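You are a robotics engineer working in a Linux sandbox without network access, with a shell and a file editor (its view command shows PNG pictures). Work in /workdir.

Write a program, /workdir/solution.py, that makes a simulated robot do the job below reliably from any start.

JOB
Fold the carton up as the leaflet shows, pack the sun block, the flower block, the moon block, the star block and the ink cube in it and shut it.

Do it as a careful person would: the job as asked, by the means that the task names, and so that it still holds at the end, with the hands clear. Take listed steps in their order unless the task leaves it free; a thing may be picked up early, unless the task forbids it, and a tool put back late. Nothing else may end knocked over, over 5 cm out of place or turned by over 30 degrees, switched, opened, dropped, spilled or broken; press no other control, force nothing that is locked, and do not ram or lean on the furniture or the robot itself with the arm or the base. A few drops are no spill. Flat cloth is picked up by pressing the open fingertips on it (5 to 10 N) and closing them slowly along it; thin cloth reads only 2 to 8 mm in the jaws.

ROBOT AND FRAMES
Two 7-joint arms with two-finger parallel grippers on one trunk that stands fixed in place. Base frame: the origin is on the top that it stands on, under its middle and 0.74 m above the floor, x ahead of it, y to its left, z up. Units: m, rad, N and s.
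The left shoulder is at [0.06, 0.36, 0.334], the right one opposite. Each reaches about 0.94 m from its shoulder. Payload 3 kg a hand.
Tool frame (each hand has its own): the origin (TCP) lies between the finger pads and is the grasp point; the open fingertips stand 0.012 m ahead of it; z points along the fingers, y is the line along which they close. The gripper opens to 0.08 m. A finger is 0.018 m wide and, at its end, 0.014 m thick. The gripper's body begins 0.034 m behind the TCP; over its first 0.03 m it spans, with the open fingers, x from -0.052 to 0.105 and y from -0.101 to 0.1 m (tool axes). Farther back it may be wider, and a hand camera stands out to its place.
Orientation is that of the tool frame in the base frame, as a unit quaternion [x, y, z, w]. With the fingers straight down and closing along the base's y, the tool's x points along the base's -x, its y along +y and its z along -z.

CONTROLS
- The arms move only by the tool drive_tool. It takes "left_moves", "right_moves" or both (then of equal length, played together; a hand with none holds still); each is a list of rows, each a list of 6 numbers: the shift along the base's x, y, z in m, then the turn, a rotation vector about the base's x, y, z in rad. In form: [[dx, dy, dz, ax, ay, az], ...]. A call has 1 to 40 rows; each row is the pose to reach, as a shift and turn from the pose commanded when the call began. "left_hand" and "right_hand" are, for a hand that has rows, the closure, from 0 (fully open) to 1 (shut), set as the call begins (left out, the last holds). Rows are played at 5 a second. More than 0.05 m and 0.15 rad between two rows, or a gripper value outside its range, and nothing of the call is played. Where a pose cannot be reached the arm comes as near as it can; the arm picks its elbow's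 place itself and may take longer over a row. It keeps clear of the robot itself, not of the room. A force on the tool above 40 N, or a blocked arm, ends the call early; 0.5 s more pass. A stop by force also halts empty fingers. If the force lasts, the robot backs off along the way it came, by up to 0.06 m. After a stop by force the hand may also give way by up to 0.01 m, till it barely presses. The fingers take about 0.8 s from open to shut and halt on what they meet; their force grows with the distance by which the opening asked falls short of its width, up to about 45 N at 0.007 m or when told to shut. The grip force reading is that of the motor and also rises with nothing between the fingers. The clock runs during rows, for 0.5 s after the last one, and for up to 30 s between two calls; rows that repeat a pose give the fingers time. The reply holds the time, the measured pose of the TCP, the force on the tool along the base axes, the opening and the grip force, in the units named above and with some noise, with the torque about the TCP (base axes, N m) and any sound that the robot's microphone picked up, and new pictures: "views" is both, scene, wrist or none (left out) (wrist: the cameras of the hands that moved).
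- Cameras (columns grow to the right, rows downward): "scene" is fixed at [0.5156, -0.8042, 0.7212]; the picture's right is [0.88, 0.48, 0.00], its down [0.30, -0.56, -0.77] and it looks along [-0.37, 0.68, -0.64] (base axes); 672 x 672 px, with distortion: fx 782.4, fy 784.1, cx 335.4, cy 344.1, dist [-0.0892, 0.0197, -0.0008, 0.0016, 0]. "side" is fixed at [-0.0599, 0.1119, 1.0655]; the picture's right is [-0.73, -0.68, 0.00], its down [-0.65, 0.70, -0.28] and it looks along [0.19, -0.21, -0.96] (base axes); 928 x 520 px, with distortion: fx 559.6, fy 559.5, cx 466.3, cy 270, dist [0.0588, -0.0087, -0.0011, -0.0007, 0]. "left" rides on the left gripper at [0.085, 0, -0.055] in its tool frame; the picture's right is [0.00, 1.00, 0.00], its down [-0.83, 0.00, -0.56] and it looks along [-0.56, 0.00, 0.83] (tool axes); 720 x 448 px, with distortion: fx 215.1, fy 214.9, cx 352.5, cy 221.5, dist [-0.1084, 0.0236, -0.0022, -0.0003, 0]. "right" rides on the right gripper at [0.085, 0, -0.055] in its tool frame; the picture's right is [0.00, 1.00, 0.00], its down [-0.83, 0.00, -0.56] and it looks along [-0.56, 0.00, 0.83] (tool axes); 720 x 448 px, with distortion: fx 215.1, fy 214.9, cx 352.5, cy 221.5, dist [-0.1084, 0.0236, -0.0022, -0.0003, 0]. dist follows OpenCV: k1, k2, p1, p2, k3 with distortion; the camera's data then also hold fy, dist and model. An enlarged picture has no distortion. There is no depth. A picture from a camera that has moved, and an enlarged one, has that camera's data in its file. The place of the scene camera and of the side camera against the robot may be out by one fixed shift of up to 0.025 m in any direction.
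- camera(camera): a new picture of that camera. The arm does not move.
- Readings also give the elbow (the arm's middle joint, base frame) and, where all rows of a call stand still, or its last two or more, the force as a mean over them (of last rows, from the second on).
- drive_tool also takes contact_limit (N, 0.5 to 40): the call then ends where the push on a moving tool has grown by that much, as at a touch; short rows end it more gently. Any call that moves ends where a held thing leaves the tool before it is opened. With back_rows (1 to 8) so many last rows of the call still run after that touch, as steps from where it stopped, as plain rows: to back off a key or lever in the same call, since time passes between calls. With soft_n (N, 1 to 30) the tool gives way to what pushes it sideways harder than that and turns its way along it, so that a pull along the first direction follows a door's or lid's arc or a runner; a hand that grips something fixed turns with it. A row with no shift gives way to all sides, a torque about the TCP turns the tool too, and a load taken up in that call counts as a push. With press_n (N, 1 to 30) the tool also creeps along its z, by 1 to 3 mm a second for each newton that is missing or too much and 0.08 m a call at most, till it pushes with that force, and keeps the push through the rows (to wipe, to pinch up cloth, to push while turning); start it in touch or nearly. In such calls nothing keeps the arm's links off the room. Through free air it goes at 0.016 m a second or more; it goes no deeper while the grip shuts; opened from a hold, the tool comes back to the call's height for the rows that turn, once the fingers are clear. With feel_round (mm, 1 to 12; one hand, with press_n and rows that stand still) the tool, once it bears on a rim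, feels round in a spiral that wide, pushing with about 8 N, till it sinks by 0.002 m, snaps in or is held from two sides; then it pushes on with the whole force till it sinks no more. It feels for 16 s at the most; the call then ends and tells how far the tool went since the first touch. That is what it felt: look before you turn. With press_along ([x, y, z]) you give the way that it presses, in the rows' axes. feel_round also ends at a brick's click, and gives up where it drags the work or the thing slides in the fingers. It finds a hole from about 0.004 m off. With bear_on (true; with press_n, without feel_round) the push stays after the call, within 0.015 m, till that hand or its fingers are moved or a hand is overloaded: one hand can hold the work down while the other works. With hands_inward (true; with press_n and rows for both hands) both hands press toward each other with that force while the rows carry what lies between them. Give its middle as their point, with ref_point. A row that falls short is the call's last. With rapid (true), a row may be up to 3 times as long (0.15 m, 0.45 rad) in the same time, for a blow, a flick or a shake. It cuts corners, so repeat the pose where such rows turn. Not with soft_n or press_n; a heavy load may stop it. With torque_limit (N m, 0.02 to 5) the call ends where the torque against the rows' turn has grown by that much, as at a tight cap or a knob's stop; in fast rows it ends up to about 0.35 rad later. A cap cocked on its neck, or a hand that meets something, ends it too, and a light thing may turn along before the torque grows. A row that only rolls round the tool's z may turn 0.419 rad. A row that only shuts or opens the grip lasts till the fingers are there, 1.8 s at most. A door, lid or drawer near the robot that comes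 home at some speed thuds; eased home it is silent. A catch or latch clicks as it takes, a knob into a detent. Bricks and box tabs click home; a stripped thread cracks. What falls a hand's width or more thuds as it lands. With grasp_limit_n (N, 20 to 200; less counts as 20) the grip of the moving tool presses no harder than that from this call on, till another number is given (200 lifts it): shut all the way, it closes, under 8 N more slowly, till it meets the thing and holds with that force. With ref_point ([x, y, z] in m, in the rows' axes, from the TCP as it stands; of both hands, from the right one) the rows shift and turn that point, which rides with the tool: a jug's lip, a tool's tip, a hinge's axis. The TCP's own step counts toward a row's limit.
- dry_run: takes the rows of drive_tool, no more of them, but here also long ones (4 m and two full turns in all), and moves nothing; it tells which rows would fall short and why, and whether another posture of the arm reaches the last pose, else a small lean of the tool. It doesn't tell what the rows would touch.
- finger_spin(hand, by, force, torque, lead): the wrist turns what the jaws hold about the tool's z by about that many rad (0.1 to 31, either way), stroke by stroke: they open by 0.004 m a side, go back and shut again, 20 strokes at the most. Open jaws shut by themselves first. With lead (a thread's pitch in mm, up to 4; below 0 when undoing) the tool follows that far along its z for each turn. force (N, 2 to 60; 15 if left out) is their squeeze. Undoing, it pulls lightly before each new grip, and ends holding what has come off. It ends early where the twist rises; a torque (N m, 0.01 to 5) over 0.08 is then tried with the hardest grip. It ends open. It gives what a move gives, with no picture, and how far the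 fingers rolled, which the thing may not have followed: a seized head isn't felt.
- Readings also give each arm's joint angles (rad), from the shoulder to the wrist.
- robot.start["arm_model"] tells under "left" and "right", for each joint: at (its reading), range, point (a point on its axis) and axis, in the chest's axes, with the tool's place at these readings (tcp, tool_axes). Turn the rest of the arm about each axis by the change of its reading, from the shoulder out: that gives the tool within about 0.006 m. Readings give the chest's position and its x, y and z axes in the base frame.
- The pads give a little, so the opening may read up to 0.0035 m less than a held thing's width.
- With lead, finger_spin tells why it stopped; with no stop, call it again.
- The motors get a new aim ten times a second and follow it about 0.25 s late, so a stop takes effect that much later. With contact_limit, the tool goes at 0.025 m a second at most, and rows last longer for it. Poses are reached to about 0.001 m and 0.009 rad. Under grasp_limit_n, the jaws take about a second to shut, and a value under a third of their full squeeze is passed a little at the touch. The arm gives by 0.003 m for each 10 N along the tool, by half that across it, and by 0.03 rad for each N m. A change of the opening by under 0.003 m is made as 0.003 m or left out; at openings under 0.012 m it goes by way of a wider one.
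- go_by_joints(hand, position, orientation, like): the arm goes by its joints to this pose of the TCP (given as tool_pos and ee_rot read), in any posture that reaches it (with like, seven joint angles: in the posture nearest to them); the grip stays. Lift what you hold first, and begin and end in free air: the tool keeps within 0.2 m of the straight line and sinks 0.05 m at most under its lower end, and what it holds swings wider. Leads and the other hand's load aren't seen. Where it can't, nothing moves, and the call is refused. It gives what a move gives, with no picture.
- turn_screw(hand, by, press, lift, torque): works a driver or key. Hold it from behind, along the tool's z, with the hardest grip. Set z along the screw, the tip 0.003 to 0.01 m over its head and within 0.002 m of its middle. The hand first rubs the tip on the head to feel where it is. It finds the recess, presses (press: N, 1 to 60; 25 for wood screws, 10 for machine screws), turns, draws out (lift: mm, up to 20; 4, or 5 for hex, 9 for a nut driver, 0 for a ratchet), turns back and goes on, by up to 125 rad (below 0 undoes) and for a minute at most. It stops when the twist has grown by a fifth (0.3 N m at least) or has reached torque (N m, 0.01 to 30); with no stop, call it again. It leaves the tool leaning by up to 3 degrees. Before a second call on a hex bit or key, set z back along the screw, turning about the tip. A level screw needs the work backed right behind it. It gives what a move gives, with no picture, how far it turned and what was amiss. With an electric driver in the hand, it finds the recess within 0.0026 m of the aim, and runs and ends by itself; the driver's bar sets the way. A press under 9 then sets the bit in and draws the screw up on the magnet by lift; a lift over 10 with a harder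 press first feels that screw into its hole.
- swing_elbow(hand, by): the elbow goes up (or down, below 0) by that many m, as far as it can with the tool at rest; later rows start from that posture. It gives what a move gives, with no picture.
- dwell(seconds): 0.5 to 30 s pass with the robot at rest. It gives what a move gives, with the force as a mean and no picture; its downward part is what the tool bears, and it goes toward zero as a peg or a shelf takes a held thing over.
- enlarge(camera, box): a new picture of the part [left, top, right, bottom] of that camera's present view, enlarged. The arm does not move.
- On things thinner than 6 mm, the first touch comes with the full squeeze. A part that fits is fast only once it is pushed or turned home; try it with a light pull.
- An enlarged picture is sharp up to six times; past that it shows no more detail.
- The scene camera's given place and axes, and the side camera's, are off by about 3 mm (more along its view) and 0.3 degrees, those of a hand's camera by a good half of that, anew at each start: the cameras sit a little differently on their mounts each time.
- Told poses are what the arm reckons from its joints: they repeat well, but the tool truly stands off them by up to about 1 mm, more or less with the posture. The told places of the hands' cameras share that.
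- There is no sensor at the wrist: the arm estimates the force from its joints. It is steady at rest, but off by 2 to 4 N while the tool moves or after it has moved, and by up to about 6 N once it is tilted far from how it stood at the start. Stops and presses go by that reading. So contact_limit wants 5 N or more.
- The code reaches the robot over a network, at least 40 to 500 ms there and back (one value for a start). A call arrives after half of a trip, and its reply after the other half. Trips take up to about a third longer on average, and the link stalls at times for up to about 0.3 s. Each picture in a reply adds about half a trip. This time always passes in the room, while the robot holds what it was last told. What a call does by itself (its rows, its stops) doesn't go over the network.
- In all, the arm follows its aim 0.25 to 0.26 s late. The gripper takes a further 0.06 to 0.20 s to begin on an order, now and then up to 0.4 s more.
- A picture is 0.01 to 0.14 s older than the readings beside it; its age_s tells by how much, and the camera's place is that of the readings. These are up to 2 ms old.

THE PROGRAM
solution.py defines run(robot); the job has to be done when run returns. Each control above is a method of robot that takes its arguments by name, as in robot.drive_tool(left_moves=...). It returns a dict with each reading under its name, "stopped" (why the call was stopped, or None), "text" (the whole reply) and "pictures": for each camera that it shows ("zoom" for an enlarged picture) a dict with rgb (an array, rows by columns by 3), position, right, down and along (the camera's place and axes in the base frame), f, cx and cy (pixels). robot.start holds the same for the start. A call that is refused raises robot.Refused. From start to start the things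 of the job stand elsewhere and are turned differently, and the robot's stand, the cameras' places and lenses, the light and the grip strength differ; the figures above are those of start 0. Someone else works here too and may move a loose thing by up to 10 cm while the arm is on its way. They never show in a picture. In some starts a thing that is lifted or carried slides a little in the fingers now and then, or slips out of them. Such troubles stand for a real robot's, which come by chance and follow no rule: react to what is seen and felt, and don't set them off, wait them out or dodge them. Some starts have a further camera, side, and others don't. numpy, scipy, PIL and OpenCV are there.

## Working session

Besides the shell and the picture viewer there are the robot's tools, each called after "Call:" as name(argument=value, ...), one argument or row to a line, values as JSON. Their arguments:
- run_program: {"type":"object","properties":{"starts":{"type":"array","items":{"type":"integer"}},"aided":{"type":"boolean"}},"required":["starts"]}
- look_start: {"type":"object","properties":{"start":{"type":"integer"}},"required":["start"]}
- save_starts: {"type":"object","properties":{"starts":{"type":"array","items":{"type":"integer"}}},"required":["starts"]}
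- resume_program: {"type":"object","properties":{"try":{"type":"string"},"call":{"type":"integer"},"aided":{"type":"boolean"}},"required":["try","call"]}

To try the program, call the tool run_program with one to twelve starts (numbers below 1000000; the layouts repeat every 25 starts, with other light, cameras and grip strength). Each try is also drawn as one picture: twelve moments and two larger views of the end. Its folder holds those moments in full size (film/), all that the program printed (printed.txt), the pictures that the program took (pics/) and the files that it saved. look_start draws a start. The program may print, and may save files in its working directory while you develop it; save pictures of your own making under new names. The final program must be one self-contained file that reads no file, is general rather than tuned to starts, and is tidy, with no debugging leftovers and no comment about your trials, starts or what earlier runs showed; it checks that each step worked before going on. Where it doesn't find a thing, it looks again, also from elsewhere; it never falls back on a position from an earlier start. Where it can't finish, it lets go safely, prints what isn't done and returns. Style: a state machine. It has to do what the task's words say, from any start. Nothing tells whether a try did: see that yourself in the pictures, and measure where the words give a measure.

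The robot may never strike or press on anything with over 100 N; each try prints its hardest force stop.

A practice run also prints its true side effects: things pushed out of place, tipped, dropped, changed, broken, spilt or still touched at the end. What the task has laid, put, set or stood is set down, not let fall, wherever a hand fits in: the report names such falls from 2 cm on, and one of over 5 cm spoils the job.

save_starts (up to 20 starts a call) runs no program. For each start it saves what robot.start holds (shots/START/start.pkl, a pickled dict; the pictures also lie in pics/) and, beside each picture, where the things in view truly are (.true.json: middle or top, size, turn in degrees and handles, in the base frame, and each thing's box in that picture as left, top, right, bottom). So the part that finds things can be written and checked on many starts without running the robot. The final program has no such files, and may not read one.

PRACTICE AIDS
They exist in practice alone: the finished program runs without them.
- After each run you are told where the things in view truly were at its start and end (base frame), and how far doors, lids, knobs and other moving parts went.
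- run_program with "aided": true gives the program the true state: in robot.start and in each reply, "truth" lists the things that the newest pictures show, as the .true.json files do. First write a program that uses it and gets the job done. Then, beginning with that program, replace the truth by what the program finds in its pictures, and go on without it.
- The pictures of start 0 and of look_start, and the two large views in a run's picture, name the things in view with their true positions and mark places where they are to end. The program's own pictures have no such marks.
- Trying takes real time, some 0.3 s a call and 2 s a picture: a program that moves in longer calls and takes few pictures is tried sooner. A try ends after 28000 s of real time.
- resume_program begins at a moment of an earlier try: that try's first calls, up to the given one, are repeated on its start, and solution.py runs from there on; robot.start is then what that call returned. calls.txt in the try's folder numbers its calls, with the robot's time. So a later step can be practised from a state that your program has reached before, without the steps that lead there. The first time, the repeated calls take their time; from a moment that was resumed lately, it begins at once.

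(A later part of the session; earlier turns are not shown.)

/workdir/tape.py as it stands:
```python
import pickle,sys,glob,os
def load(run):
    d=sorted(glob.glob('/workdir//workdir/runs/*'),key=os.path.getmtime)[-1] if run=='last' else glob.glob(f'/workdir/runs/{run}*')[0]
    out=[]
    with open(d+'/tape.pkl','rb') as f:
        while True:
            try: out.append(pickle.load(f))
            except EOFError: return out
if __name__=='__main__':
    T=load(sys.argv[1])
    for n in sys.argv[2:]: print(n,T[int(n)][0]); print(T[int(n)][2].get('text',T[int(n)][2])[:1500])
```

```bash
cd /workdir; cat src/c2_eyes.py; sed -n 150,266p src/c_model.py
```

```text
class Eyes:
    """Brings a camera over a thing and finds it; where that fails, it looks again from elsewhere and more widely."""

    DETOURS = {50: (30, -60, 20), 100: (40, 20, 70)}

    def __init__(self, arms, carton):
        self.arms = arms
        self.carton = carton

    def _stand(self, hand, pose, posture=None):
        aim = self.arms.aim[hand]
        if np.linalg.norm(aim.position - pose.position) > 15 or np.trace(aim.axes.T @ pose.axes) < 2.99:
            self.arms.rise(hand)
            self.arms.swing(hand, pose, posture)

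    def _viewpoints(self, hand, pose, posture=None):
        """Stops at a viewpoint and then at others near it; yields how much farther to search from each."""
        self._stand(hand, pose, posture)
        yield 0
        for wider, detour in self.DETOURS.items():
            self.arms.move(hand, Pose(pose.position + detour, pose.axes))
            yield wider

    def survey(self):
        """Finds the flat blank, mirrors the scene if its lid lies toward the left arm, and returns how far the table reaches."""
        arms, carton = self.arms, self.carton
        arms.go(**{hand: [Pose(np.array([x, pose.position[1], 400]), pose.axes) for x in (pose.position[0], 470)]
                   for hand, pose in arms.aim.items()})
        arms.calibrate()
        arms.swing("right", upright(350, -480, 400, 170))
        marks = carton.marks(500 * UP, carton.angle)
        for wider in self._viewpoints("left", Pose(np.array([250.0, 0, 400]), down(180, 20, 0))):
            found, ends = [], []
            for side in (-1, 1):
                area = block_of(Place(190, side * 190, 0), (-230 - wider, 230 + wider), (-320 - wider, 320 + wider), (0,))
                plan = Plan(arms.picture("left", area), area)
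                place = plan.search(marks, Place(190, side * 130, 0), (150 + wider, 160 + wider), 180, 7.0)
                found.append((plan.quality(marks, place), place))
                ends.append(table_end(plan))
            quality, carton.place = max(found)
            if quality > 0.15:
                break
        if cos(carton.place.yaw) > 0:
            arms.swing("left", upright(350, 480, 400, 170))
            arms.mirror()
            carton.place = Place(carton.place.x, -carton.place.y, 180 - carton.place.yaw)
        return max(ends)

    def leaflet(self):
        """Where the leaflet's foot is, or None if it does not stand ahead of the robot."""
        self.arms.rest("right")
        for wider in self._viewpoints("left", upright(440, -130, 420, 180)):
            area = block_of(Place(440, -130, 0), (-220 - wider, 300), (-480 - wider, 480 + wider), (0,))
            plan = Plan(self.arms.picture("left"), area, contrast=4)
            place = plan.search(LEAFLET_MARKS, Place(380, -130, 0), (130 + wider, 200 + wider), 25, 6.0)
            if plan.quality(LEAFLET_MARKS, place) > 0.35:
                return place
        return None

    def tray(self):
        """Where the tray is, and the blocks on it."""
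        self.arms.rest("left")
        for wider in self._viewpoints("right", upright(200, 130, 200, 270)):
            area = block_of(Place(180, 160, 0), (-230 - wider, 230 + wider), (-130 - wider, 130 + wider), (0,))
            view = self.arms.picture("right", area)
            plan = Plan(view, area, contrast=4)
            place = plan.search(TRAY_MARKS, Place(180, 160, 0), 90 + wider, 25)
            if plan.quality(TRAY_MARKS, place) > 0.36:
                return place, find_blocks(Plan(view, area, BLOCK_TOP))
        raise Trouble("the tray is not to be seen")

    def _fit(self, view, area, hinges, reach):
        """Fits the carton to a view, and leaves it as it was if the fit is poor."""
        carton = self.carton
        place, angle = carton.place, dict(carton.angle)
        if carton.find(Plan(view, area), hinges, reach) > 0.19:
            return True
        carton.place, carton.angle = place, angle
        return False

    def look(self, hinges=(), hand="left"):
        """Finds the carton and the angles of the named folds."""
        carton = self.carton
        for _ in range(3):
            guess = carton.place
            span = (-80 if carton.latched else -180, 80 if carton.angle["lid"] > 75 else 300)
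            if hand == "left":
                self.arms.rest("right")
                x, y, _ = guess.point((0, np.mean(span), 0))
                pose = Pose(np.array([np.clip(x + 25, 240, 330), max(y, -150), 260]), down(180, 20, 0))
            else:
                pose = guess.tool((-15, 50, 260), 0)
            for wider in self._viewpoints(hand, pose):
                area = block_of(guess, (-155 - wider, 155 + wider), (span[0] - wider, span[1] + wider), (0, 50))
                if self._fit(self.arms.picture(hand, area), area, hinges, 60 + wider):
                    break
            else:
                raise Trouble("the carton is not to be seen")
            if carton.place.near(guess, 30, 10):
                return

    def box_stayed(self):
        """Tells whether the open box is still where it was, by a look past the block in the right hand."""
        box = self.carton.place
        area = block_of(box, (-130, 130), (-120, 100), (0, 50))
        plan = Plan(self.arms.picture("right", area), area)
        return plan.search(self.carton.marks(box.local(plan.eye), self.carton.angle), box, 40, 8).near(box, 12, 5)

    def packed(self, lifted):
        """Finds the open box, and returns the blocks in it by name, placed in its own axes.

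        A block that has been lifted may have slipped and no longer show its picture.
        """
        self.arms.rise("right", 75)
        if np.linalg.norm(self.carton.place.local(self.arms.aim["right"].position)[:2]) > 150:
            self.look((), "right")
        guess = self.carton.place
        area = block_of(guess, (-110, 110), (-100, 100), (0, 50))
        self.arms.go(right=guess.tool((0, 45, 170), 90))
        view = self.arms.picture("right", area)
        if not (self._fit(view, area, (), 20) and self.carton.place.near(guess, 15, 6)):
            self.look((), "right")
            raise Trouble("the box has moved")
        box = self.carton.place
        inside = {name: block for name, block in find_blocks(Plan(view, area, BLOCK_TOP)).items()
                  if (np.abs(box.local([block.x, block.y, 0])) < [SIDE_HINGE, BACK_HINGE, 1]).all()}
        for name in lifted:
            if name not in inside:
                quality, block = find_tumbled(view, box, (-79, 79), (-74, 66), inside.values())
                if quality > 0.63:
                    inside[name] = block
        return {name: Place(*box.local([block.x, block.y, 0])[:2], block.yaw - box.yaw) for name, block in inside.items()}

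    def block(self, name, lifted):
        """Finds a block and leaves the open right hand over it; the place that it returns is turned as the hand is."""
        arms, box, tumbled = self.arms, self.carton.place, []
        for wider in self._viewpoints("right", upright(200, 170, 200, 270), "pick"):
            area = block_of(Place(190, 200, 0), (-210 - wider, 210 + wider), (-110 - 2 * wider, 110 + wider), (0, 25))
            view = arms.picture("right", area)
            blocks = find_blocks(Plan(view, area, BLOCK_TOP))
            if name in blocks:
                break
            if name in lifted:
                tumbled.append(find_tumbled(view, box, (-110, 130), (-240, -74), blocks.values()))
        else:
            quality, blocks[name] = max(tumbled, default=(0, None))
            if quality < 0.5:
                raise Trouble(f"the {name} is not to be seen")
        wall = [Place(*box.point((u, BLOCK / 2 - FRONT_HINGE, 0))[:2], box.yaw) for u in range(-70, 71, 20)]
        block = turned_for_grip(blocks.pop(name), [*blocks.values(), *wall])
        arms.go(right=block.tool((0, 0, 70), 0, pick_lean(block, box)), opening={"right": 48})
        area = block_of(block, (-50, 50), (-50, 50), (0, 25))
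        close = find_blocks(Plan(arms.picture("right", area), area, BLOCK_TOP)).get(name, block)
        return close._replace(yaw=block.yaw + wrapped(close.yaw - block.yaw, 90))



    def flap_crease(self):
        back, lid = self.angle["back wall"], self.angle["back wall"] + self.angle["lid"]
        return np.array([0, BACK_HINGE + WALL * cos(back) + LID * cos(lid), 1.5 + WALL * sin(back) + LID * sin(lid)])


def block_of(place, u, v, z):
    """The corners of a cuboid of a thing, given by the ranges of its three axes."""
    return place.point([[a, b, c] for a in u for b in v for c in z])


def outline(length, width, height, weights, spacing=5.0):
    return marks_along([(u * length / 2, v * width / 2, height) for u, v in ((1, 1), (-1, 1), (-1, -1), (1, -1), (1, 1))], weights, spacing)


def table_end(plan):
    """The x at which one sharp step in brightness runs right across a plan; infinite if the table goes on."""
    step = np.abs(np.median((plan.light[:, :-6] - plan.light[:, 6:]) * plan.seen[:, 3:-3], axis=0))
    step[:int(200 - plan.corner[0])] = 0
    return plan.corner[0] + step.argmax() + 3 if step.max() > 0.8 else np.inf


TRAY_MARKS = outline(*TRAY, (1, 0, 0))
LEAFLET_MARKS = marks_along([(up * sin(LEAFLET_LEAN), side * LEAFLET_WIDTH / 2, up * cos(LEAFLET_LEAN))
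                             for up, side in ((200, 1), (0, 1), (0, -1), (200, -1))], (1, 0.3, 0))


BLOCKS = ("sun block", "flower block", "moon block", "star block", "ink cube")
BLOCK, BLOCK_HEIGHT = 30.0, 20.0
BLOCK_TOP = BLOCK_HEIGHT + 3.5      # on the tray or in the box


def icon(name, yaw):
    """The picture on top of a block, 1 where it is printed, with a pixel to the mm."""
    size = 41 if name == "ink cube" else 29
    y, x = (np.mgrid[:3 * size, :3 * size] + 0.5) / 3 - size / 2
    radius, angle = np.hypot(x, y), np.degrees(np.arctan2(y, x)) - yaw

    def folded(count):
        part = wrapped(angle, 360 / count)
        return radius * cos(part), np.abs(radius * sin(part))

    along, across = folded({"sun block": 10, "moon block": 1, "ink cube": 4}.get(name, 5))
    printed = {"sun block": (radius < 5.5) | (np.abs(along - 9.4) < 2.2) & (across < 0.9),
               "flower block": (np.hypot(along - 6.7, across) < 4.3) & (radius > 3.3) | (radius < 2.2),
               "moon block": (radius < 11) & (np.hypot(along - 5.2, across) > 9.3),
               "star block": across < (11.7 - along) * 0.35,
               "ink cube": along < 15.5}[name]
    return blurred(cv2.resize(printed.astype(np.float32), (size, size), interpolation=cv2.INTER_AREA), 0.7)


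def find_blocks(plan):
    """The blocks that stand upright in a plan, by name."""
    matches = []
    red = cv2.morphologyEx(plan.red - plan.yellow, cv2.MORPH_CLOSE, disc(11))
    for name, period in zip(BLOCKS, (36, 72, 360, 72, 90)):
        image = red if name == "ink cube" else -plan.light - plan.yellow
        window = disc(len(icon(name, 0))).astype(np.float32)
        window /= window.sum()
        spread = np.sqrt(np.maximum(cv2.filter2D(image ** 2, -1, window) - cv2.filter2D(image, -1, window) ** 2, 0.18 ** 2))
        match = np.zeros_like(image)
        for yaw in np.arange(0, period, 9):
            pattern = icon(name, yaw) - (icon(name, yaw) * window).sum()
            match = np.maximum(match, cv2.filter2D(image, -1, pattern * window) / np.sqrt((pattern ** 2 * window).sum()) / spread)
        _, best, _, spot = cv2.minMaxLoc(match * plan.seen)
        matches.append((best, name, Place(*(spot + plan.corner), 0)))
    found = {}
    for best, name, spot in sorted(matches, reverse=True):
        if best > 0.8 and not any(spot.near(other, 20, 181) for other in found.values()):
            rim = outline(BLOCK, BLOCK, plan.height, (0.7 if name == "ink cube" else -0.3, 1, 0), 3)
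            found[name] = plan.search(rim, spot, 1, 45, 1.0)
    return found


def find_tumbled(view, box, u, v, others):
    """The best match, as quality and place, for a block that lies upside down or on a side within ranges of the box's axes."""
    plan = Plan(view, block_of(box, u, v, (BLOCK_TOP,)), BLOCK_TOP, darken_red=2)
    middle = Place(*box.point((np.mean(u), np.mean(v), 0))[:2], box.yaw)
    row, column = np.indices(plan.seen.shape)
    spots = np.dstack([column + plan.corner[0], row + plan.corner[1], 0 * row])
    free = (np.abs(middle.local(spots)) <= [np.ptp(u) / 2, np.ptp(v) / 2, 0]).all(2)
    for other in others:
        free &= np.abs(other.local(spots)).max(2) > BLOCK / 2 + 3
    plan.edges *= free[..., None]
    matches = []
    for depth, height in ((BLOCK, BLOCK_HEIGHT), (BLOCK_HEIGHT, BLOCK)):
        rim = outline(BLOCK, depth, height + CARD / 2, (0, 1, 0), 2.5)
        place = plan.search(rim, middle, np.divide(free.shape[::-1], 2), 90, 2.0)
        matches.append((plan.support(rim, place)[0].mean(), place))
    return max(matches)


def room_to_grip(place, others):
    """The least gap between other blocks and a block with open fingers at its two sides."""
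    gaps = [100.0]
    for other in others:
        u, v, _ = np.abs(place.local([other.x, other.y, 0]))
        half = BLOCK / 2 * (abs(sin(other.yaw - place.yaw)) + abs(cos(other.yaw - place.yaw)))
        gaps.append(max(u - BLOCK / 2, v - 38) - half)
    return min(gaps)


def pick_lean(block, box):
    """The wrist leans toward its camera, unless that would bring the camera down on the box."""
    return 12 if box.local([block.x, block.y, 0])[1] < -215 else 0


def turned_for_grip(block, others):
    """The block's place with the one of its four yaws that suits the right hand best.

    Far from the robot the fingers rather close across the tray, which keeps the hand's body off what stands behind it.
    """
    best = 270 if block.x < 210 else 180
    turns = [block._replace(yaw=azimuth + wrapped(block.yaw - azimuth, 90)) for azimuth in (180, 270)]
    return max(turns, key=lambda place: min(room_to_grip(place, others), 2) - abs(place.yaw - best) / 45)
```

```bash
cd /workdir; cat src/d_steps.py
```

```text
# ---------------------------------------------------------------- the job

SIDES_PLACE = Place(252, -120, 180)
EARS_PLACE = {FRONT: Place(260, -40, 180), BACK: Place(278, -12, 180)}
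FRONT_PLACE = Place(262, -115, 180)
WINGS_PLACE = Place(252, 55, 180)
ROCK_PLACE = Place(255, -40, 185)
PACK_PLACE = Place(280, -50, 195)
PACK_PLACE_AT_EDGE = Place(262, -25, 198)
TRAY_ASIDE = Place(193, 212, 0)
LEAFLET_ASIDE_X = 440.0
BOX_END_X = 192.0
SPOTS = ((-28, -36), (28, -36), (-28, 0), (28, 0), (0, 36), (-28, 38), (28, 38))
SIDE_HAND = {NEAR: "left", FAR: "right"}
CREASE_TIME = 10.0  # seconds for which a fold is held beyond its angle

Pair = namedtuple("Pair", "names hinge length v opening lean overfold rest")
SIDE_PAIR = Pair(SIDES, SIDE_HINGE, WALL, 20, 48, 0, 141, 80)
WING_PAIR = Pair(WINGS, WING_HINGE, WING, 200, 16, 4, 162, 90)


def free_spot(packed):
    """A spot on the floor of the box with room for a block and the fingers."""
    return max(SPOTS, key=lambda spot: min(room_to_grip(Place(*spot, 90), packed), -5))


class Hands:
    """The moves that fold and pack the carton. Each acts on the carton where it was last seen."""

    def __init__(self, arms, carton):
        self.arms = arms
        self.carton = carton
        self.table_end = np.inf
        self.lid_creased = False

    @property
    def pack_place(self):
        return PACK_PLACE if PACK_PLACE.x + 60 < self.table_end else PACK_PLACE_AT_EDGE

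    def at(self, *args, **kwargs):
        return self.carton.place.tool(*args, **kwargs)

    # -- making room

    def slide_leaflet(self, now, goal):
        """Takes the leaflet by a top corner, so that the wrist keeps off what is behind it, and slides it."""
        def grip(place):
            reach = LEAFLET_SLOPE - 25
            spot = place.point((reach * sin(LEAFLET_LEAN) + 2, LEAFLET_WIDTH / 2 - 28, reach * cos(LEAFLET_LEAN)))
            axes = place.axes @ turn((cos(LEAFLET_LEAN), 0, -sin(LEAFLET_LEAN)), -55) @ down(90, LEAFLET_LEAN, 0)
            return Pose(spot - TIP * axes[:, 2], axes)

        def clear(pose):
            back = pose.position - 55 * pose.axes[:, 2]
            return [Pose(back, pose.axes), Pose(back + [-60, 20, 70], pose.axes)]

        arms = self.arms
        beside, above = clear(grip(now))
        arms.arrive("left", above, 40)
        arms.go(left=beside)
        if not arms.go(left=grip(now), step=8, contact_limit=8):
            raise Trouble("the fingers met the leaflet too early")
        arms.grasp("left", 0.5, 10)
        arms.go(left=grip(goal), step=6, swivel=2, hold=1, contact_limit=12)
        arms.jaws("left", 40)
        arms.go(left=clear(arms.aim["left"]), step=15)

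    def slide_tray(self, now, goal, blocks):
        """Takes the tray by its rim, between the blocks, and slides it over the table."""
        taken = [now.local([block.x, block.y, 0])[:2] for block in blocks]
        along = max(range(-40, 100, 5), key=lambda u: min(
            [45, *(np.linalg.norm(spot - [u, -TRAY[1] / 2 + 8]) for spot in taken)]) - abs(u - 30) / 20)

        def grip(place, z=5.5):
            return place.tool((along, -TRAY[1] / 2 + 1.5, z), 0)

        arms = self.arms
        arms.arrive("right", grip(now, 32), 18)
        if not arms.go(right=grip(now), step=5, contact_limit=6):
            raise Trouble("the fingers met something on the tray")
        arms.grasp("right", 0.5, 10)
        arms.go(right=grip(goal), step=8, swivel=2, hold=1)
        arms.jaws("right", 18)

    def drag_blank(self, goal):
        """Presses on the flat blank and drags it toward a place.

        Fingers that are pushed ahead dig in, so they trail behind the wrist and never move away from their arm's base.
        """
        def reach(hand, point):
            return np.linalg.norm(point[:2] - ARM_BASE[hand])

        now, arms = self.carton.place, self.arms
        spot = max(-106, goal.x - self.table_end + 18), -58, 0
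        start, end = now.point(spot), goal.point(spot)
        hand = min(HANDS if reach("right", start) > 350 else ["left"], key=lambda hand: reach(hand, end) - reach(hand, start))
        end[:2] = ARM_BASE[hand] + (end[:2] - ARM_BASE[hand]) * min(1, (reach(hand, start) + 3) / reach(hand, end))
        lean = 26 if end[0] > start[0] else 0

        def fingers(point, yaw, z):
            return Place(*point[:2], yaw).tool((0, 0, z), 0, lean, 180, (-FINGER, 0))

        # The fingers creep on the card, so they go a little farther than the blank is to go.
        end += (end - start) * (0.04 + 2 / max(10, np.linalg.norm(end - start)))
        twist = wrapped(goal.yaw - now.yaw)
        arms.rest(*set(HANDS) - {hand})
        arms.arrive(hand, fingers(start, now.yaw, 12), FULLY_OPEN)
        arms.move(hand, fingers(start, now.yaw, -3), step=2, hold=2)
        arms.move(hand, fingers(end, now.yaw + 1.1 * twist + np.clip(twist, -3, 3), -3), step=3.5, swivel=1.5, hold=2, contact_limit=24)
        dragged = Place(*arms.aim[hand].position[:2], bearing(arms.aim[hand].axes[:, 1]) + 90)
        self.carton.place = Place(*dragged.point(np.negative(spot))[:2], dragged.yaw)
        arms.move(hand, raised(arms.aim[hand], 10), step=4)

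    def take_wall(self, v, lean=0, toward=None, z=32, posture=None):
        """Pinches the far wall with the right hand; returns the grip's pose as a function of place and height."""
        def grip(place, height=z, u=-SIDE_HINGE):
            return place.tool((u, v, height), 90, lean, toward)

        place, slant = self.carton.place, 35 * cos(self.carton.angle["far side"])
        self.arms.arrive("right", grip(place, 70, -SIDE_HINGE - slant), 30, posture)
        if not self.arms.go(right=grip(place, z, -SIDE_HINGE - slant), step=8, contact_limit=8):
            raise Trouble("a finger came down on the side wall")
        self.arms.grasp("right", 0.5, 8, grip(place))
        return grip

    def carry(self, goal):
        grip = self.take_wall(20)
        self.arms.go(right=grip(goal, 33), step=10, swivel=3, hold=1)
        self.carton.place = goal
        self.arms.jaws("right", 30)

    # -- side walls and lid wings

    def fold_pair(self, pair, goal=None):
        """Folds up two flaps that lie flat opposite each other, one hand at each."""
        arms, edge = self.arms, pair.hinge + pair.length
        table = {NEAR: 0.0, FAR: 0.0}

        def finger(side, u, z, lean=0.0):
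            return self.at((side * u, pair.v, z + table[side]), 0, lean, 0 if side == NEAR else 180, (-side * FINGER, 0))

        def both(points, step, lead=0.0, **options):
            """Under load the far arm yields upward and the near one downward, which `lead` makes up for."""
            arms.go(**{hand: [finger(side, u, z + side * lead * min(1, z / 10), lean) for u, z, lean in points]
                       for side, hand in SIDE_HAND.items()}, step=step, hold=1, **options)

        def one(side, points, step):
            arms.move(SIDE_HAND[side], [finger(side, *point) for point in points], step=step, hold=1)

        def span():
            return np.linalg.norm(arms.pose("left").position - arms.pose("right").position)

        def on_edge(angle, bite, lean):
            reach = pair.length - bite
            return pair.hinge + reach * cos(angle) + 0.7 * sin(angle), max(0.5, reach * sin(angle) - 4.5), lean

        def under(angle, bite):
            return (pair.hinge + pair.length * cos(angle) + 1.5 * sin(angle) - bite,
                    min(pair.length - 9, pair.length * sin(angle) - 10), pair.lean)

        def over(angle):
            reach = pair.length - 10
            return (pair.hinge + reach * cos(angle) + 1.5 * sin(angle), 1.5 + reach * sin(angle) - 1.5 * cos(angle),
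                    np.interp(angle, [90, 140], [pair.lean, 15]))

        arms.arrive("left", finger(NEAR, 115, 125), pair.opening, "squeeze near")
        arms.arrive("right", finger(FAR, 135, 125), pair.opening, "squeeze far")
        both([(edge + 6, 35, 0), (edge + 6, 4, 0)], 20)
        both([(edge + 6, -2, 0)], 1, contact_limit=30)
        table = {side: arms.pose(hand).position[2] - TIP for side, hand in SIDE_HAND.items()}

        # Between the fingers the edges centre the blank, and they rise with them.
        both([(edge + 6, 0.3, -3), (edge + 2, 0.3, -3), (edge, 0, -3), (edge - 2, -0.3, -3), (edge - 2, 6, -3)], 3)
        if goal:
            self.carton.place = goal
            arms.go(left=finger(NEAR, edge - 2, 6, -3), right=finger(FAR, edge - 2, 6, -3), step=8, swivel=2, hold=1)
        both([(edge - 2, 15.5, -3)], 3, lead=1.5)
        flat = span()
        for bite in (6, 8, 10, 12, 13.5):
            both([(edge - bite, 15.5, -3)], 2, lead=1.5)
            if flat - span() > 5:
                break
        else:
            both([(edge - 2, 10, -3), (edge + 6, 4, -3)], 3)
            raise Trouble("the flaps did not give at their creases")

        # Taken anew from lower down, both are creased halfway, so that a finger fits under each.
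        arms.wait(2)
        both([(edge - 4, 11, -3), (edge + 2, 7, -3), (edge + 4, 4, -3), (edge + 4, 0.5, -3)], 3)
        both([on_edge(*point) for point in ((8, 2, -3), (12, 4, -3), (18, 6, -3), (24, 6, -3),
                                            (30, 5, -2), (37, 5, 0), (45, 5, 2))], 3, lead=1)
        arms.wait(2)
        both([on_edge(35, 4, 2), on_edge(28, 2, 2), on_edge(22, 0, 2), on_edge(20, -5, 2),
              (edge + 4, 4, 2), (edge - 2.5, 6, 2)], 5)

        # One after the other is folded well past upright, against the other hand.
        # Beyond the table's edge the far finger reaches below the crease, so that the blank cannot tip.
        overhangs = self.carton.place.x + pair.hinge > self.table_end + 10
        foot = (pair.hinge, -4) if overhangs else (pair.hinge + 3, 8)
        for side in (FAR, NEAR):
            one(side, [under(*point) for point in ((27, 3), (32, 4), (38, 4), (45, 3), (55, 2), (65, 2), (75, 2), (90, 2))], 5)
            one(side, [over(angle) for angle in np.linspace(105, pair.overfold, 6)], 7)
            arms.wait(CREASE_TIME)
            one(side, [over(angle) for angle in np.linspace(pair.overfold - 15, 95, 5)]
                + [(pair.hinge + 14, pair.length - 9, pair.lean)], 10)
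            if side == FAR:
                one(side, [(pair.hinge + 14, 20, 10), (pair.hinge + 14, foot[1], 18), (*foot, 18)], 7)
        self.carton.angle.update(dict.fromkeys(pair.names, pair.rest))
        arms.go(left=finger(NEAR, 100, 80), right=finger(FAR, 100, 80, 10))

    # -- ears

    def ear_pose(self, side, end, angle, off=0.0, lift=0.0):
        """Shut fingers against the outside of an ear that stands at an angle; end is -1 in front and 1 behind."""
        along = np.array([-side * sin(angle), end * cos(angle), 0])
        outward = np.array([side * cos(angle), end * sin(angle), 0])
        azimuth = end * side * np.clip(angle, 0 if end > 0 else 12 if side == NEAR else 30, 180 if side == NEAR else 50)
        back = np.interp(angle, [0, 45, 90], (23, 17, 10) if end > 0 else (12, 6, 0)) if side == NEAR else 0
        lean = 4 * outward - back * along
        axes = down(azimuth, np.linalg.norm(lean), bearing(lean))
        corners = SHUT_FINGERS @ axes.T
        height = 20 - corners[:, 2].min()
        corners = corners[corners[:, 2] + height < 50]
        depth = corners @ outward
        contact = np.average(corners, 0, np.exp(-depth / 1.5))
        spot = [side * 82, end * 68, height + lift] + (40 - contact @ along) * along + (1.5 + off - depth.min()) * outward
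        place = self.carton.place
        return Pose(place.point(spot), place.axes @ axes)

    def fold_ears(self, end, sides):
        """One hand folds the ears of one end while the other holds the blank down at the other end."""
        arms = self.arms
        folder, holder = ("left", "right") if end < 0 else ("right", "left")
        spot, azimuth, posture = ((-38, 143), 90, "hold lid") if end < 0 else ((0, -140), -110, "hold front")
        arms.rest(folder)
        arms.arrive(holder, self.at((*spot, 8), azimuth), 56, posture)
        arms.move(holder, self.at((*spot, -3), azimuth), step=2, hold=1)
        for side in sides:
            def pose(angle, **more):
                return self.ear_pose(side, end, angle, **more)

            off = 14 + 75 * max(0.0, cos(self.carton.angle[SIDE_NAME[side]]) - 0.1) + (10 if side == NEAR and end > 0 else 0)
            arms.arrive(folder, pose(0, off=off, lift=42), 0, EARS[end][side] if side == NEAR else None)
            arms.move(folder, pose(0, off=off), step=15)
            arms.move(folder, [pose(angle) for angle in np.linspace(0, 156, 15)], step=10, hold=1)
            arms.wait(CREASE_TIME)
            arms.move(folder, [pose(angle) for angle in np.linspace(146, 80, 6)]
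                      + [pose(75, off=4), pose(75, off=4, lift=42)], step=12)
            self.carton.angle[EARS[end][side]] = 88
        if end > 0:
            above, *push = (self.at((u, 50, z), 170, 15, 270) for u, z in ((116, 64), (116, 38), (91, 38), (104, 38), (104, 64)))
            arms.swing("right", raised(above, 70), "near wall")
            arms.go(right=[above, *push], step=12)
        arms.move(holder, raised(arms.aim[holder], 60))

    # -- front wall

    def on_inner_wall(self, u, angle):
        """A point near the end of the inner wall, bent by an angle over the upright front wall."""
        return u, -FRONT_HINGE + 42 * sin(angle) - 1.5 * cos(angle), 50 + 42 * cos(angle) + 1.5 * sin(angle)

    def straddle(self, v, z, y, lean=0):
        """The left hand across the front wall, with the point that is y behind the middle of its fingers at (v, z)."""
        return self.at((10, v, z), 0, lean, -90, (0, -y))

    def hold_for_front(self, z):
        """The right hand takes the carton to where the front wall is folded; returns its grip as a function of height."""
        grip = self.take_wall(44, 25, 90, posture="hold wall")
        self.arms.go(right=grip(FRONT_PLACE, z), step=8, swivel=3, hold=1)
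        self.carton.place = FRONT_PLACE
        return lambda height: grip(FRONT_PLACE, height)

    def raise_front(self):
        """Creases the front wall upright and the inner wall over the ears, and lets them spring back halfway."""
        arms = self.arms

        def under(angle, bite, lean):
            return self.at((-55, -FRONT_HINGE - FRONT_LENGTH * cos(angle) - 1.5 * sin(angle) + 12 * sin(lean) + bite,
                            1.5 + FRONT_LENGTH * sin(angle) - 12 * cos(lean)), -90, lean, -90, (-FINGER, 0))

        def creasing(angle):
            return self.at(self.on_inner_wall(-45, angle), -90, 3 + angle / 6, -90, (-FINGER, 0))

        # The right hand lifts the carton a little, so that a left finger gets under the front edge.
        grip = self.hold_for_front(46)
        arms.arrive("left", under(9, -14, 15), 0, "raise front")
        arms.go(left=under(9, 3.5, 15), step=3, hold=1)
        arms.go(left=[under(13, 4, 15), under(18, 4, 15)], right=[grip(38), grip(29.5)], step=3, hold=1)
        arms.go(left=[under(*point) for point in ((25, 3, 15), (32, 3, 15), (40, 3, 15), (50, 2, 12), (60, 2, 8),
                                                  (70, 1, 5), (75, 1, 4), (80, 1, 3), (85, 1, 3), (90, 0, 3))], step=4, hold=1)
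        arms.go(left=[creasing(angle) for angle in (5, 15, 30, 45, 60, 75, 90)], step=5, hold=1)
        arms.wait(5)
        arms.go(left=[creasing(angle) for angle in (70, 50, 30, 10)] + [under(angle, -3, 10) for angle in (80, 65, 50)], step=12)
        arms.go(left=raised(under(50, -20, 10), 30), right=grip(31.5))
        self.carton.angle.update({"front wall": 50, "wall top": 30, "inner wall": 30})

    def roll_front(self):
        """Rolls the inner wall over the ears: the open left hand pushes it in with one finger and straddles both walls."""
        arms, gap = self.arms, 46
        outside = gap / 2 + FINGER_END
        arms.swing("left", self.straddle(-125, 110, outside), "roll front")
        arms.move("left", self.straddle(-125, 85, outside, 6), gap)
        if self.carton.angle["inner wall"] < 60:
            arms.go(left=[self.straddle(-108, 78, outside, 12), self.straddle(-85, 87, outside, 15)]
                    + [self.straddle(*self.on_inner_wall(0, angle)[1:], outside, lean)
                       for angle, lean in ((15, 18), (30, 22), (45, 28), (52, 34))], step=8)
        else:
            arms.go(left=[self.straddle(v, z, -gap / 2, 36) for v, z in ((-140, 60), (-114, 38), (-98, 41))], step=8)

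        # The wall is set upright while the inner wall still slopes upward, or that would drag an ear in with it.
        arms.go(left=[self.straddle(v, z, -gap / 2, lean) for v, z, lean in
                      ((-85, 46, 36), (-74.5, 44, 36), (-74, 42, 24), (-74, 38, 12), (-74, 21, 12))], step=4, swivel=4, hold=3)
        arms.move("right", raised(arms.aim["right"], 1.5), 32, hold=3)
        arms.go(right=[self.at((-SIDE_HINGE, 60, 66), 90, 25, 90), self.at((-125, 90, 90), 90, 15, 90)])
        self.carton.angle.update({"front wall": 55, "wall top": 40, "inner wall": 70})

    def latch_front(self):
        """Works the inner wall upright by squeezes, and with the fingers still round it presses on its top with the palm.

        With the fingers close to the wall the palm drives the tabs into their slots; with them apart it rolls the top flat.
        """
        def fingers(gap, z, roll=0):
            return self.straddle(-74.4, z, -max(gap, 3 * CARD) / 2, -roll)

        def press(gap, z, roll=0):
            arms.move("left", fingers(gap, 11), gap, hold=4)
            arms.go(left=fingers(gap, z, roll), step=1.2, hold=2, contact_limit=30)
            arms.wait(3)
            arms.go(left=fingers(gap, 11), step=3, hold=1)

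        arms = self.arms
        for gap, z in ((36, 25), (28, 21), (22, 17)):
            arms.move("left", fingers(gap, z), gap, step=5, hold=2)
        for _ in range(14):
            arms.move("left", fingers(28, 11), 28, step=5, hold=2)
            arms.move("left", fingers(0, 12), 0, hold=5)
            if arms.opening("left") > 11:
                continue
            for gap in (13, 7, 13):
                if arms.clicks < 2:
                    press(gap, -2)
            press(22, -1, 5)
            if arms.clicks >= 2:
                break
        arms.move("left", self.straddle(-69, 14, 0), 50, hold=3)
        arms.go(left=self.straddle(-69, 80, 0))

    # -- back wall and lid flap

    def fold_back(self):
        """Creases the back wall by rocking the box back onto it, while the lid lies on the table."""
        arms = self.arms
        grip = self.take_wall(-33, 33, 270, 31, "rock")
        level, hinge = grip(ROCK_PLACE), ROCK_PLACE.point((0, BACK_HINGE, 1.5))

        def rocked(angle):
            tilt = turn(ROCK_PLACE.axes[:, 0], -angle)
            return Pose(hinge + tilt @ (level.position - hinge), tilt @ level.axes)

        arms.go(right=[rocked(angle) for angle in np.linspace(0, 75, 12)], step=12, hold=2)
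        arms.wait(CREASE_TIME)
        arms.go(right=[rocked(angle) for angle in np.linspace(68, 0, 11)], step=15, hold=2)
        self.carton.place = self.pack_place
        self.carton.angle["back wall"] = 28
        arms.go(right=grip(self.carton.place), step=10, swivel=3, hold=1)
        arms.jaws("right", 28)

    def fold_flap(self):
        """Takes the flap at the end of the raised lid and turns it about its crease."""
        arms = self.arms
        crease = self.carton.flap_crease()
        slope = self.carton.angle["back wall"] + self.carton.angle["lid"] + self.carton.angle["flap"]

        def grip(angle, reach=15):
            return self.at((-25, crease[1] + reach * cos(angle), crease[2] + reach * sin(angle)), 0, 90 - angle, 90)

        first, last = max(slope, 62), self.carton.angle["back wall"] + self.carton.angle["lid"] + 117
        arms.swing("right", grip(90, 90), "flap")
        arms.move("right", grip(first, 65), FULLY_OPEN)
        arms.go(right=grip(first), step=15)
        arms.grasp("right", 0.5, 8)
        arms.go(right=[grip(angle) for angle in np.linspace(first, last, 13)[1:]], swivel=5, hold=1)
        arms.wait(CREASE_TIME)
        arms.go(right=[grip(angle) for angle in np.linspace(last, last - 43, 5)[1:]], swivel=5, hold=1)
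        self.carton.angle["flap"] = 68
        arms.jaws("right", 56)
        arms.go(right=grip(last - 43, 70))

    # -- blocks

    def fetch(self, block, spot):
        """Picks up a block and holds it over a spot of the box."""
        arms, box = self.arms, self.carton.place
        by_tray = abs(block.y - TRAY_ASIDE.y) < TRAY[1]
        grip = block.tool((0, 0, 12 if by_tray else 8), 0, pick_lean(block, box))
        arms.move("right", raised(grip, 24), 48)
        if not arms.go(right=grip, step=8, contact_limit=8):
            raise Trouble("a finger came down on a block")
        arms.grasp("right", 15, 45)

        # The block stays low until it has to pass over the front wall.
        way = [raised(grip, 26), self.at((spot[0], -116, 38), 90, 12), self.at((spot[0], -104, 76), 90, 12)]
        if box.local(grip.position)[1] > -150:
            way = [raised(grip, 66)]
        arms.go(right=[*way, self.at((*spot, 76), 90, 12)], step=24)

    def set_down(self, spot):
        arms = self.arms
        arms.go(right=self.at((*spot, 44), 90, 12), step=16)
        arms.go(right=self.at((*spot, 11.5), 90, 12), step=5, hold=1, contact_limit=12)
        if arms.pose("right").position[2] > TIP + BLOCK_TOP + CARD:
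            raise Trouble("the block came down on something")
        arms.jaws("right", 38)
        arms.go(right=self.at((*spot, 62), 90, 12))
        arms.lift_elbows("right")

    # -- lid

    def shut(self):
        """The right hand brings the lid down; the left keeps the box from sliding and then tucks the flap in."""
        arms = self.arms

        def behind(angle, u, gap=0):
            reach = WALL + LID
            return self.at((u, BACK_HINGE + reach * cos(angle) + 11 + gap, reach * sin(angle) - 16.5), 90)

        def on_lid(angle, reach=40, lean=10, u=-20):
            return self.at((u, BACK_HINGE - reach * cos(angle) + 1.5 * sin(angle), 50.4 + reach * sin(angle) + 1.5 * cos(angle)),
                           90, lean, 90, (-FINGER, 0))

        def stop(v, z):
            return self.at((-105, v, z), 270, 12, 270, (-FINGER, 0))

        def tuck(v, z, u=15):
            return self.at((u, v, z), 270, 8, 270, (-FINGER, 0))

        # A straight lid is raised by its end; one that has sprung open again is pushed just above its crease.
        slope = self.carton.angle["back wall"]
        way = [behind(slope, -40, 14), *(behind(angle, np.interp(angle, [60, 80], [-40, -30])) for angle in np.linspace(slope, 88, 7)),
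               *(on_lid(*point) for point in ((86, 115, 12, -30), (78, 105, 15, -30), (74, 88, 15, -30), (67, 84, 15, -30),
                                              (60, 78, 15, -25), (55, 60, 14)))]
        if self.lid_creased:
            way = [self.at((-20, 190, 80), 90, 12)]
        arms.park_left()
        arms.arrive("right", self.at((-45, 100, 215), 90), 44, "lid")
        arms.go(right=[self.at((-45, 250, 160), 90), way.pop(0)])
        arms.rest("left")
        arms.swing("left", stop(-60, 160), "stop")
        arms.move("left", stop(-82, 62), FULLY_OPEN)
        arms.go(left=[stop(-82, 22), stop(-74.5, 22)], step=10, hold=1)
        arms.go(right=[*way, on_lid(53, 40, 12)], step=10, hold=1)
        self.lid_creased = True
        arms.go(right=[on_lid(angle) for angle in (47, 42, 35, 30)], step=5, hold=1)
        arms.go(left=[stop(-92, 24), stop(-108, 67)], step=10, hold=1)
        arms.go(right=[on_lid(25), on_lid(20)], step=5, hold=1)
        arms.swing("left", tuck(-108, 70, -20), "tuck")
        arms.move("left", tuck(-95, 67), 64)
        arms.go(left=tuck(-58, 67), step=4, hold=1)
        arms.go(right=[on_lid(angle) for angle in (17, 14, 11)], left=[tuck(-59, z) for z in (63, 60, 58)], step=1.5, hold=1)
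        arms.go(left=[tuck(-100, 66), tuck(-115, 80, -10)], step=10)
        arms.go(right=[on_lid(angle) for angle in (8, 4, 0)], step=2, hold=1)
        self.carton.angle.update({"back wall": 89, "lid": 92, "flap": 88})
        arms.wait(CREASE_TIME)
        arms.go(right=[on_lid(10), self.at((-25, 90, 120), 90)], step=10)

    def push_box(self, by):
        """Pushes the shut box toward the robot with open fingers against its far wall."""
        def fingers(u, z=15):
            return self.at((u, 0, z), 0, 15, 180, (FINGER, 0))

        wall = -SIDE_HINGE - 1.5
        self.arms.arrive("right", fingers(wall - 10, 70), FULLY_OPEN)
        self.arms.go(right=fingers(wall - 10), step=15)
        self.arms.go(right=fingers(wall + by), step=6, hold=1)
        self.arms.go(right=[fingers(wall + by - 10), fingers(wall + by - 10, 70)], step=15)
        self.carton.place = Place(*self.carton.place.point((by, 0, 0))[:2], self.carton.place.yaw)
```

```bash
cd /workdir; ls runs/107_start328/pics | tail -30; cat tm.py | head -30; sed -n 1,183p src/b_view.py
```

```text
546_zoom.json
546_zoom.png
548_zoom.json
548_zoom.png
550_zoom.json
550_zoom.png
552_zoom.json
552_zoom.png
554_zoom.json
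554_zoom.png
559_zoom.json
559_zoom.png
561_zoom.json
561_zoom.png
563_zoom.json
563_zoom.png
565_zoom.json
565_zoom.png
567_zoom.json
567_zoom.png
572_zoom.json
572_zoom.png
574_zoom.json
574_zoom.png
577_zoom.json
577_zoom.png
579_zoom.json
579_zoom.png
581_zoom.json
581_zoom.png
"tm.py RUN COLS W call,call,... [camera]: montage of a tape's pictures -> v/m.png"
import sys,cv2,numpy as np
from tape import load
def montage(ims,cols,W,path='/workdir/v/m.png'):
    H=max(int(W*i.shape[0]/i.shape[1]) for _,i in ims); out=np.zeros((H*((len(ims)+cols-1)//cols),W*cols,3),'u1')
    for k,(t,im) in enumerate(ims):
        im=cv2.resize(im,(W,int(W*im.shape[0]/im.shape[1])),interpolation=cv2.INTER_AREA); cv2.putText(im,str(t),(4,16),0,0.5,(255,255,0),1)
        out[k//cols*H:k//cols*H+im.shape[0],k%cols*W:k%cols*W+W]=im
    cv2.imwrite(path,out[...,::-1])
if __name__=='__main__':
    T=load(sys.argv[1]); ims=[]
    for n in sys.argv[4].split(','):
        P=T[int(n)][2]['pictures']; c=P[sys.argv[5]] if len(sys.argv)>5 else list(P.values())[0]; ims.append((n,cv2.imdecode(np.frombuffer(c['rgb'],'u1'),1))); print(n,ims[-1][1].shape,round(c['f']),end='; ')
    montage(ims,int(sys.argv[2]),int(sys.argv[3]))
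# ---------------------------------------------------------------- pictures

class View:
    """A picture and the camera that took it."""

    FINGERTIPS = 0.27   # slope, in the camera's axes, below which the hand is in the picture

    def __init__(self, picture, flip=np.eye(3), shift=np.zeros(3)):
        self.rgb = picture["rgb"]
        self.focal = np.array([picture["f"], picture.get("fy", picture["f"])])
        self.centre = np.array([picture["cx"], picture["cy"]]) - 0.5
        self.distortion = picture.get("dist", np.zeros(5))
        self.axes = flip @ np.array([picture[key] for key in ("right", "down", "along")]).T
        self.position = flip @ picture["position"] * 1000 + self.axes @ shift

    def project(self, points):
        """Pixels of points; those behind the camera or far to its side land outside the picture."""
        seen = (np.asarray(points, float) - self.position) @ self.axes
        depth = np.maximum(seen[..., 2], 0.35 * np.hypot(seen[..., 0], seen[..., 1]) + 1e-6)
        x, y = seen[..., 0] / depth, seen[..., 1] / depth
        k1, k2, p1, p2, k3 = self.distortion
        r2 = x * x + y * y
        gain = 1 + r2 * (k1 + r2 * (k2 + r2 * k3))
        bent = np.stack([x * gain + 2 * p1 * x * y + p2 * (r2 + 2 * x * x),
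                         y * gain + 2 * p2 * x * y + p1 * (r2 + 2 * y * y)], -1)
        return bent * self.focal + self.centre


def mount_error(view, pose, opening):
    """How far a hand's camera sits from its told place, in its own axes, judged by the dark finger pads in its picture."""
    width, tip, heel = 9.2, 8.9, -5.7
    rim = np.array([(width, z, 1, 0) for z in np.linspace(heel + 1, tip - 1, 10)]
                   + [(y, z, 0, np.sign(z)) for y in np.linspace(2, width - 1, 6) for z in (tip, heel)])
    inside, outside = (np.array([[9.3, side * (opening / 2 + y), z] for side in (1, -1) for y, z in rim[:, :2] + by * rim[:, 2:]])
                       @ pose.axes.T + pose.position for by in (-0.6, 0.6))
    light = blurred(np.log(view.rgb.mean(2) + 4), 0.7)

    def contrast(shift):
        dark, bright = (sampled(light, view.project(points - view.axes @ shift)) for points in (inside, outside))
        return np.clip(bright - dark, -0.1, 0.8).sum()

    tries = np.mgrid[-5:6, -5:6, -6:7:2].reshape(3, -1).T
    return climbed(contrast, max(tries, key=contrast), np.diag([0.5, 0.5, 1.0]), 3)


# Points on the edges of a thing, in its own axes. `along` runs along the edge, with the yellower side on its right.
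# The columns of `weights` tell how much a point counts as a step in yellowness, as any edge, and as cut flutes.
Marks = namedtuple("Marks", "points along weights")


def marks_along(corners, weights, spacing=5.0):
    points, along = [], []
    for start, end in zip(np.array(corners[:-1], float), np.array(corners[1:], float)):
        count = max(1, round(np.linalg.norm(end - start) / spacing))
        points += [start + (end - start) * (index + 0.5) / count for index in range(count)]
        along += [(end - start) / np.linalg.norm(end - start)] * count
    return Marks(np.array(points), np.array(along), np.tile(weights, (len(points), 1)))


def blurred(image, sigma):
    return cv2.GaussianBlur(image, (0, 0), sigma)


def disc(size):
    return cv2.getStructuringElement(cv2.MORPH_ELLIPSE, (size, size))


def sampled(image, pixels):
    """The values of an image between its pixels; beyond its rim they are those of the rim."""
    pixels = np.clip(pixels, 0, np.array(image.shape[1::-1]) - 1.001)
    (column, row), (x, y) = pixels.astype(int).T, (pixels % 1).T.reshape(2, -1, *[1] * (image.ndim - 2))
    return ((1 - y) * ((1 - x) * image[row, column] + x * image[row, column + 1])
            + y * ((1 - x) * image[row + 1, column] + x * image[row + 1, column + 1]))


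def climbed(score, values, steps, halvings=2):
    """Goes uphill by the given steps, and then by smaller ones."""
    values = np.array(values, float)
    best = score(values)
    for size in 0.5 ** np.arange(halvings + 1):
        moved = True
        while moved:
            moved = False
            for step in np.r_[steps, -steps] * size:
                new = score(values + step)
                if new > best:
                    values, best, moved = values + step, new, True
    return values


class Plan:
    """A picture redrawn as from straight above, with a pixel to the mm at some height, and the edges in it.

    Card is told from the table by its yellowness, log(green / blue), which shadows and the light's colour hardly change.
    With `darken_red`, the pink rubber of a block stands out against wood.
    """

    def __init__(self, view, around, height=0.0, contrast=1.0, darken_red=0.0):
        self.eye, self.height, self.corner = view.position, height, np.zeros(2)
        bounds = self.pixels(around)
        self.corner = np.floor(bounds.min(0))
        columns, rows = np.ceil(bounds.max(0) - self.corner).astype(int)
        x, y = np.meshgrid(np.arange(columns) + self.corner[0], np.arange(rows) + self.corner[1])
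        source = view.project(np.dstack([x, y, np.full_like(x, height)])).astype(np.float32)
        colour = np.log(cv2.remap(view.rgb.astype(np.float32), source, None, cv2.INTER_LINEAR) + 4)
        limit = np.minimum(view.rgb.shape[1::-1], [np.inf, view.centre[1] + view.FINGERTIPS * view.focal[1]]) - 1
        self.seen = cv2.erode(((source > 0) & (source < limit)).all(2).astype(np.uint8), disc(9), borderValue=0)
        self.red, self.yellow = colour[..., 0] - colour[..., 1], colour[..., 1] - colour[..., 2]
        self.light = colour.mean(2) - darken_red * self.red
        self.edges = self._edges(contrast)

    def _edges(self, contrast):
        def slopes(image):
            return np.array([cv2.Sobel(image, -1, 1, 0), cv2.Sobel(image, -1, 0, 1)]) / 8

        # A step in yellowness counts less again if it is far greater than the one sought.
        step = slopes(blurred(self.yellow, 1.2)) / (0.012 * contrast)
        step /= np.hypot(np.hypot(*step), 1) * (1 + (np.hypot(*step) / 4) ** 2)
        edge = slopes(blurred(self.light, 0.8)) / (0.03 * contrast)
        x, y = edge / np.hypot(np.hypot(*edge), 1)

        # Flutes are the only edges whose brightness changes along them as well as across.
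        dx, dy = slopes(self.light)
        xx, xy, yy = (blurred(product, 1.3) for product in (dx * dx, dx * dy, dy * dy))
        weaker, stronger = ((xx + yy + sign * np.hypot(xx - yy, 2 * xy)) / 2 for sign in (-1, 1))
        flutes = np.sqrt(np.maximum(weaker - 0.03 * stronger, 0))
        flutes = flutes / (flutes + 0.08)
        return np.dstack([*step, x * x - y * y, 2 * x * y, 3 * (flutes - blurred(flutes, 6))]) * self.seen[..., None]

    def _scale(self, points):
        return (self.eye[2] - self.height) / np.maximum(self.eye[2] - points[..., 2:], 20)

    def pixels(self, points):
        return self.eye[:2] + (points[..., :2] - self.eye[:2]) * self._scale(points) - self.corner

    def _probes(self, marks, place):
        """Where marks fall in the plan, and the pattern of edges that each stands for."""
        points = place.point(marks.points)
        pixels = self.pixels(points)
        along = (self.pixels(points + marks.along @ place.axes.T) - pixels) / self._scale(points)
        length = np.linalg.norm(along, axis=1) + 1e-6
        x, y = along[:, 1] / length, -along[:, 0] / length
        step, edge, dark = marks.weights.T * np.minimum(length, 1)
        pattern = np.c_[step * x, step * y, edge * (x * x - y * y), edge * 2 * x * y, dark]
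        return pixels.astype(np.float32), pattern.astype(np.float32), self._scale(points)

    def support(self, marks, place):
        """How well the picture bears out each mark, and how well it would at best."""
        pixels, pattern, _ = self._probes(marks, place)
        found = sampled(self.edges, pixels)
        return (found * pattern).sum(1), np.linalg.norm(pattern, axis=1) * sampled(self.seen, pixels)

    def score(self, marks, place):
        found, best = self.support(marks, place)
        return found.sum() - 0.1 * best.sum()

    def quality(self, marks, place):
        found, best = self.support(marks, place)
        return found.sum() / max(best.sum(), 0.6 * np.linalg.norm(marks.weights, axis=1).sum())

    def search(self, marks, guess, reach, swing, step=4.0):
        """The place that suits the marks best within `reach` (one value, or x and y) and `swing` degrees of a guess."""
        few = Marks(*(part[::1 + len(marks.points) // 160] for part in marks))
        coarse = np.pad(blurred(self.edges, 0.55 * step), ((1, 1), (1, 1), (0, 0)))
        rows, columns = coarse.shape[:2]
        shifts = [np.arange(-(span // step), span // step + 1, dtype=np.float32) * step for span in np.broadcast_to(reach, 2)]
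        lever = np.linalg.norm(few.points[:, :2], axis=1).mean()
        tried = []
        for yaw in guess.yaw + np.linspace(-swing, swing, 1 + 2 * int(np.radians(swing) * lever / step + 1)):
            pixels, pattern, scale = self._probes(few, guess._replace(yaw=yaw))
            column, row = (np.clip(pixels[:, [axis]] + scale * shifts[axis] + 1.5, 0, size - 1).astype(np.int32)
                           for axis, size in enumerate((columns, rows)))
            found = coarse.reshape(rows * columns, -1).take(row[:, :, None] * columns + column[:, None, :], axis=0)
            scores = (found.reshape(len(pixels), -1, found.shape[-1]) @ pattern[:, :, None]).sum(0).reshape(found.shape[1:3])
            j, i = np.unravel_index(scores.argmax(), scores.shape)
            tried.append((scores.max(), Place(guess.x + shifts[0][i], guess.y + shifts[1][j], yaw)))
        return max((self.refine(marks, place, step / 2) for _, place in sorted(tried)[-5:]), key=lambda place: self.score(marks, place))

    def refine(self, marks, place, step=1.0):
        lever = np.radians(np.linalg.norm(marks.points[:, :2], axis=1).mean())
        return Place(*climbed(lambda values: self.score(marks, Place(*values)), place, np.diag([step, step, step / lever])))
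```

```bash
cd /workdir; ./lg 107_start328 355 366 | head -30; python3 tm.py 107_start328 2 700 352,364; (cd /workdir && ./mk >/dev/null)
```

```text
/workdir/runs/107_start328
#355 drive r=277,130,21 F=-2,-2,1 op=29
#356 drive r=305,-43,89 F=-2,1,-1 op=29
#357 enlar
  stayed True
#358 drive r=306,-42,56 F=-3,0,1 op=29
#359 drive r=306,-42,27 F=-1,-1,-0 op=29 STOP stopped in row 8 (right hand): the force on the tool changed by as much as was asked; the commanded pose now lies on the
#360 drive r=305,-42,27 F=-1,-1,-2 op=38
#361 drive r=305,-42,75 F=-2,-2,-0 op=38
#362 swing r=305,-42,75 F=-2,-0,-0 op=38 right hand out of reach, approached as far as the arm can: row 1
STATE pack
#363 drive r=289,-91,183 F=0,-0,-2 op=38
#364 enlar
  see [278.8 -49.2 195.4] q=0.65 fw=89 wt=86 iw=94 bw=26 f=67 ns=89 nfe=90 nbe=91 nw=92 fs=89 ffe=90 fbe=85 fw=95 | err [ 0.8 -1.2  0.4] iw:89
  packed flow[  25.  -34. -179.] sun [ -29.  -36. -180.] ink [ -29.    1. -180.]
#365 go_by r=200,170,200 F=-1,-2,-0 op=38
#366 enlar
352 (450, 720, 3) 683; 364 (450, 720, 3) 539; 
```

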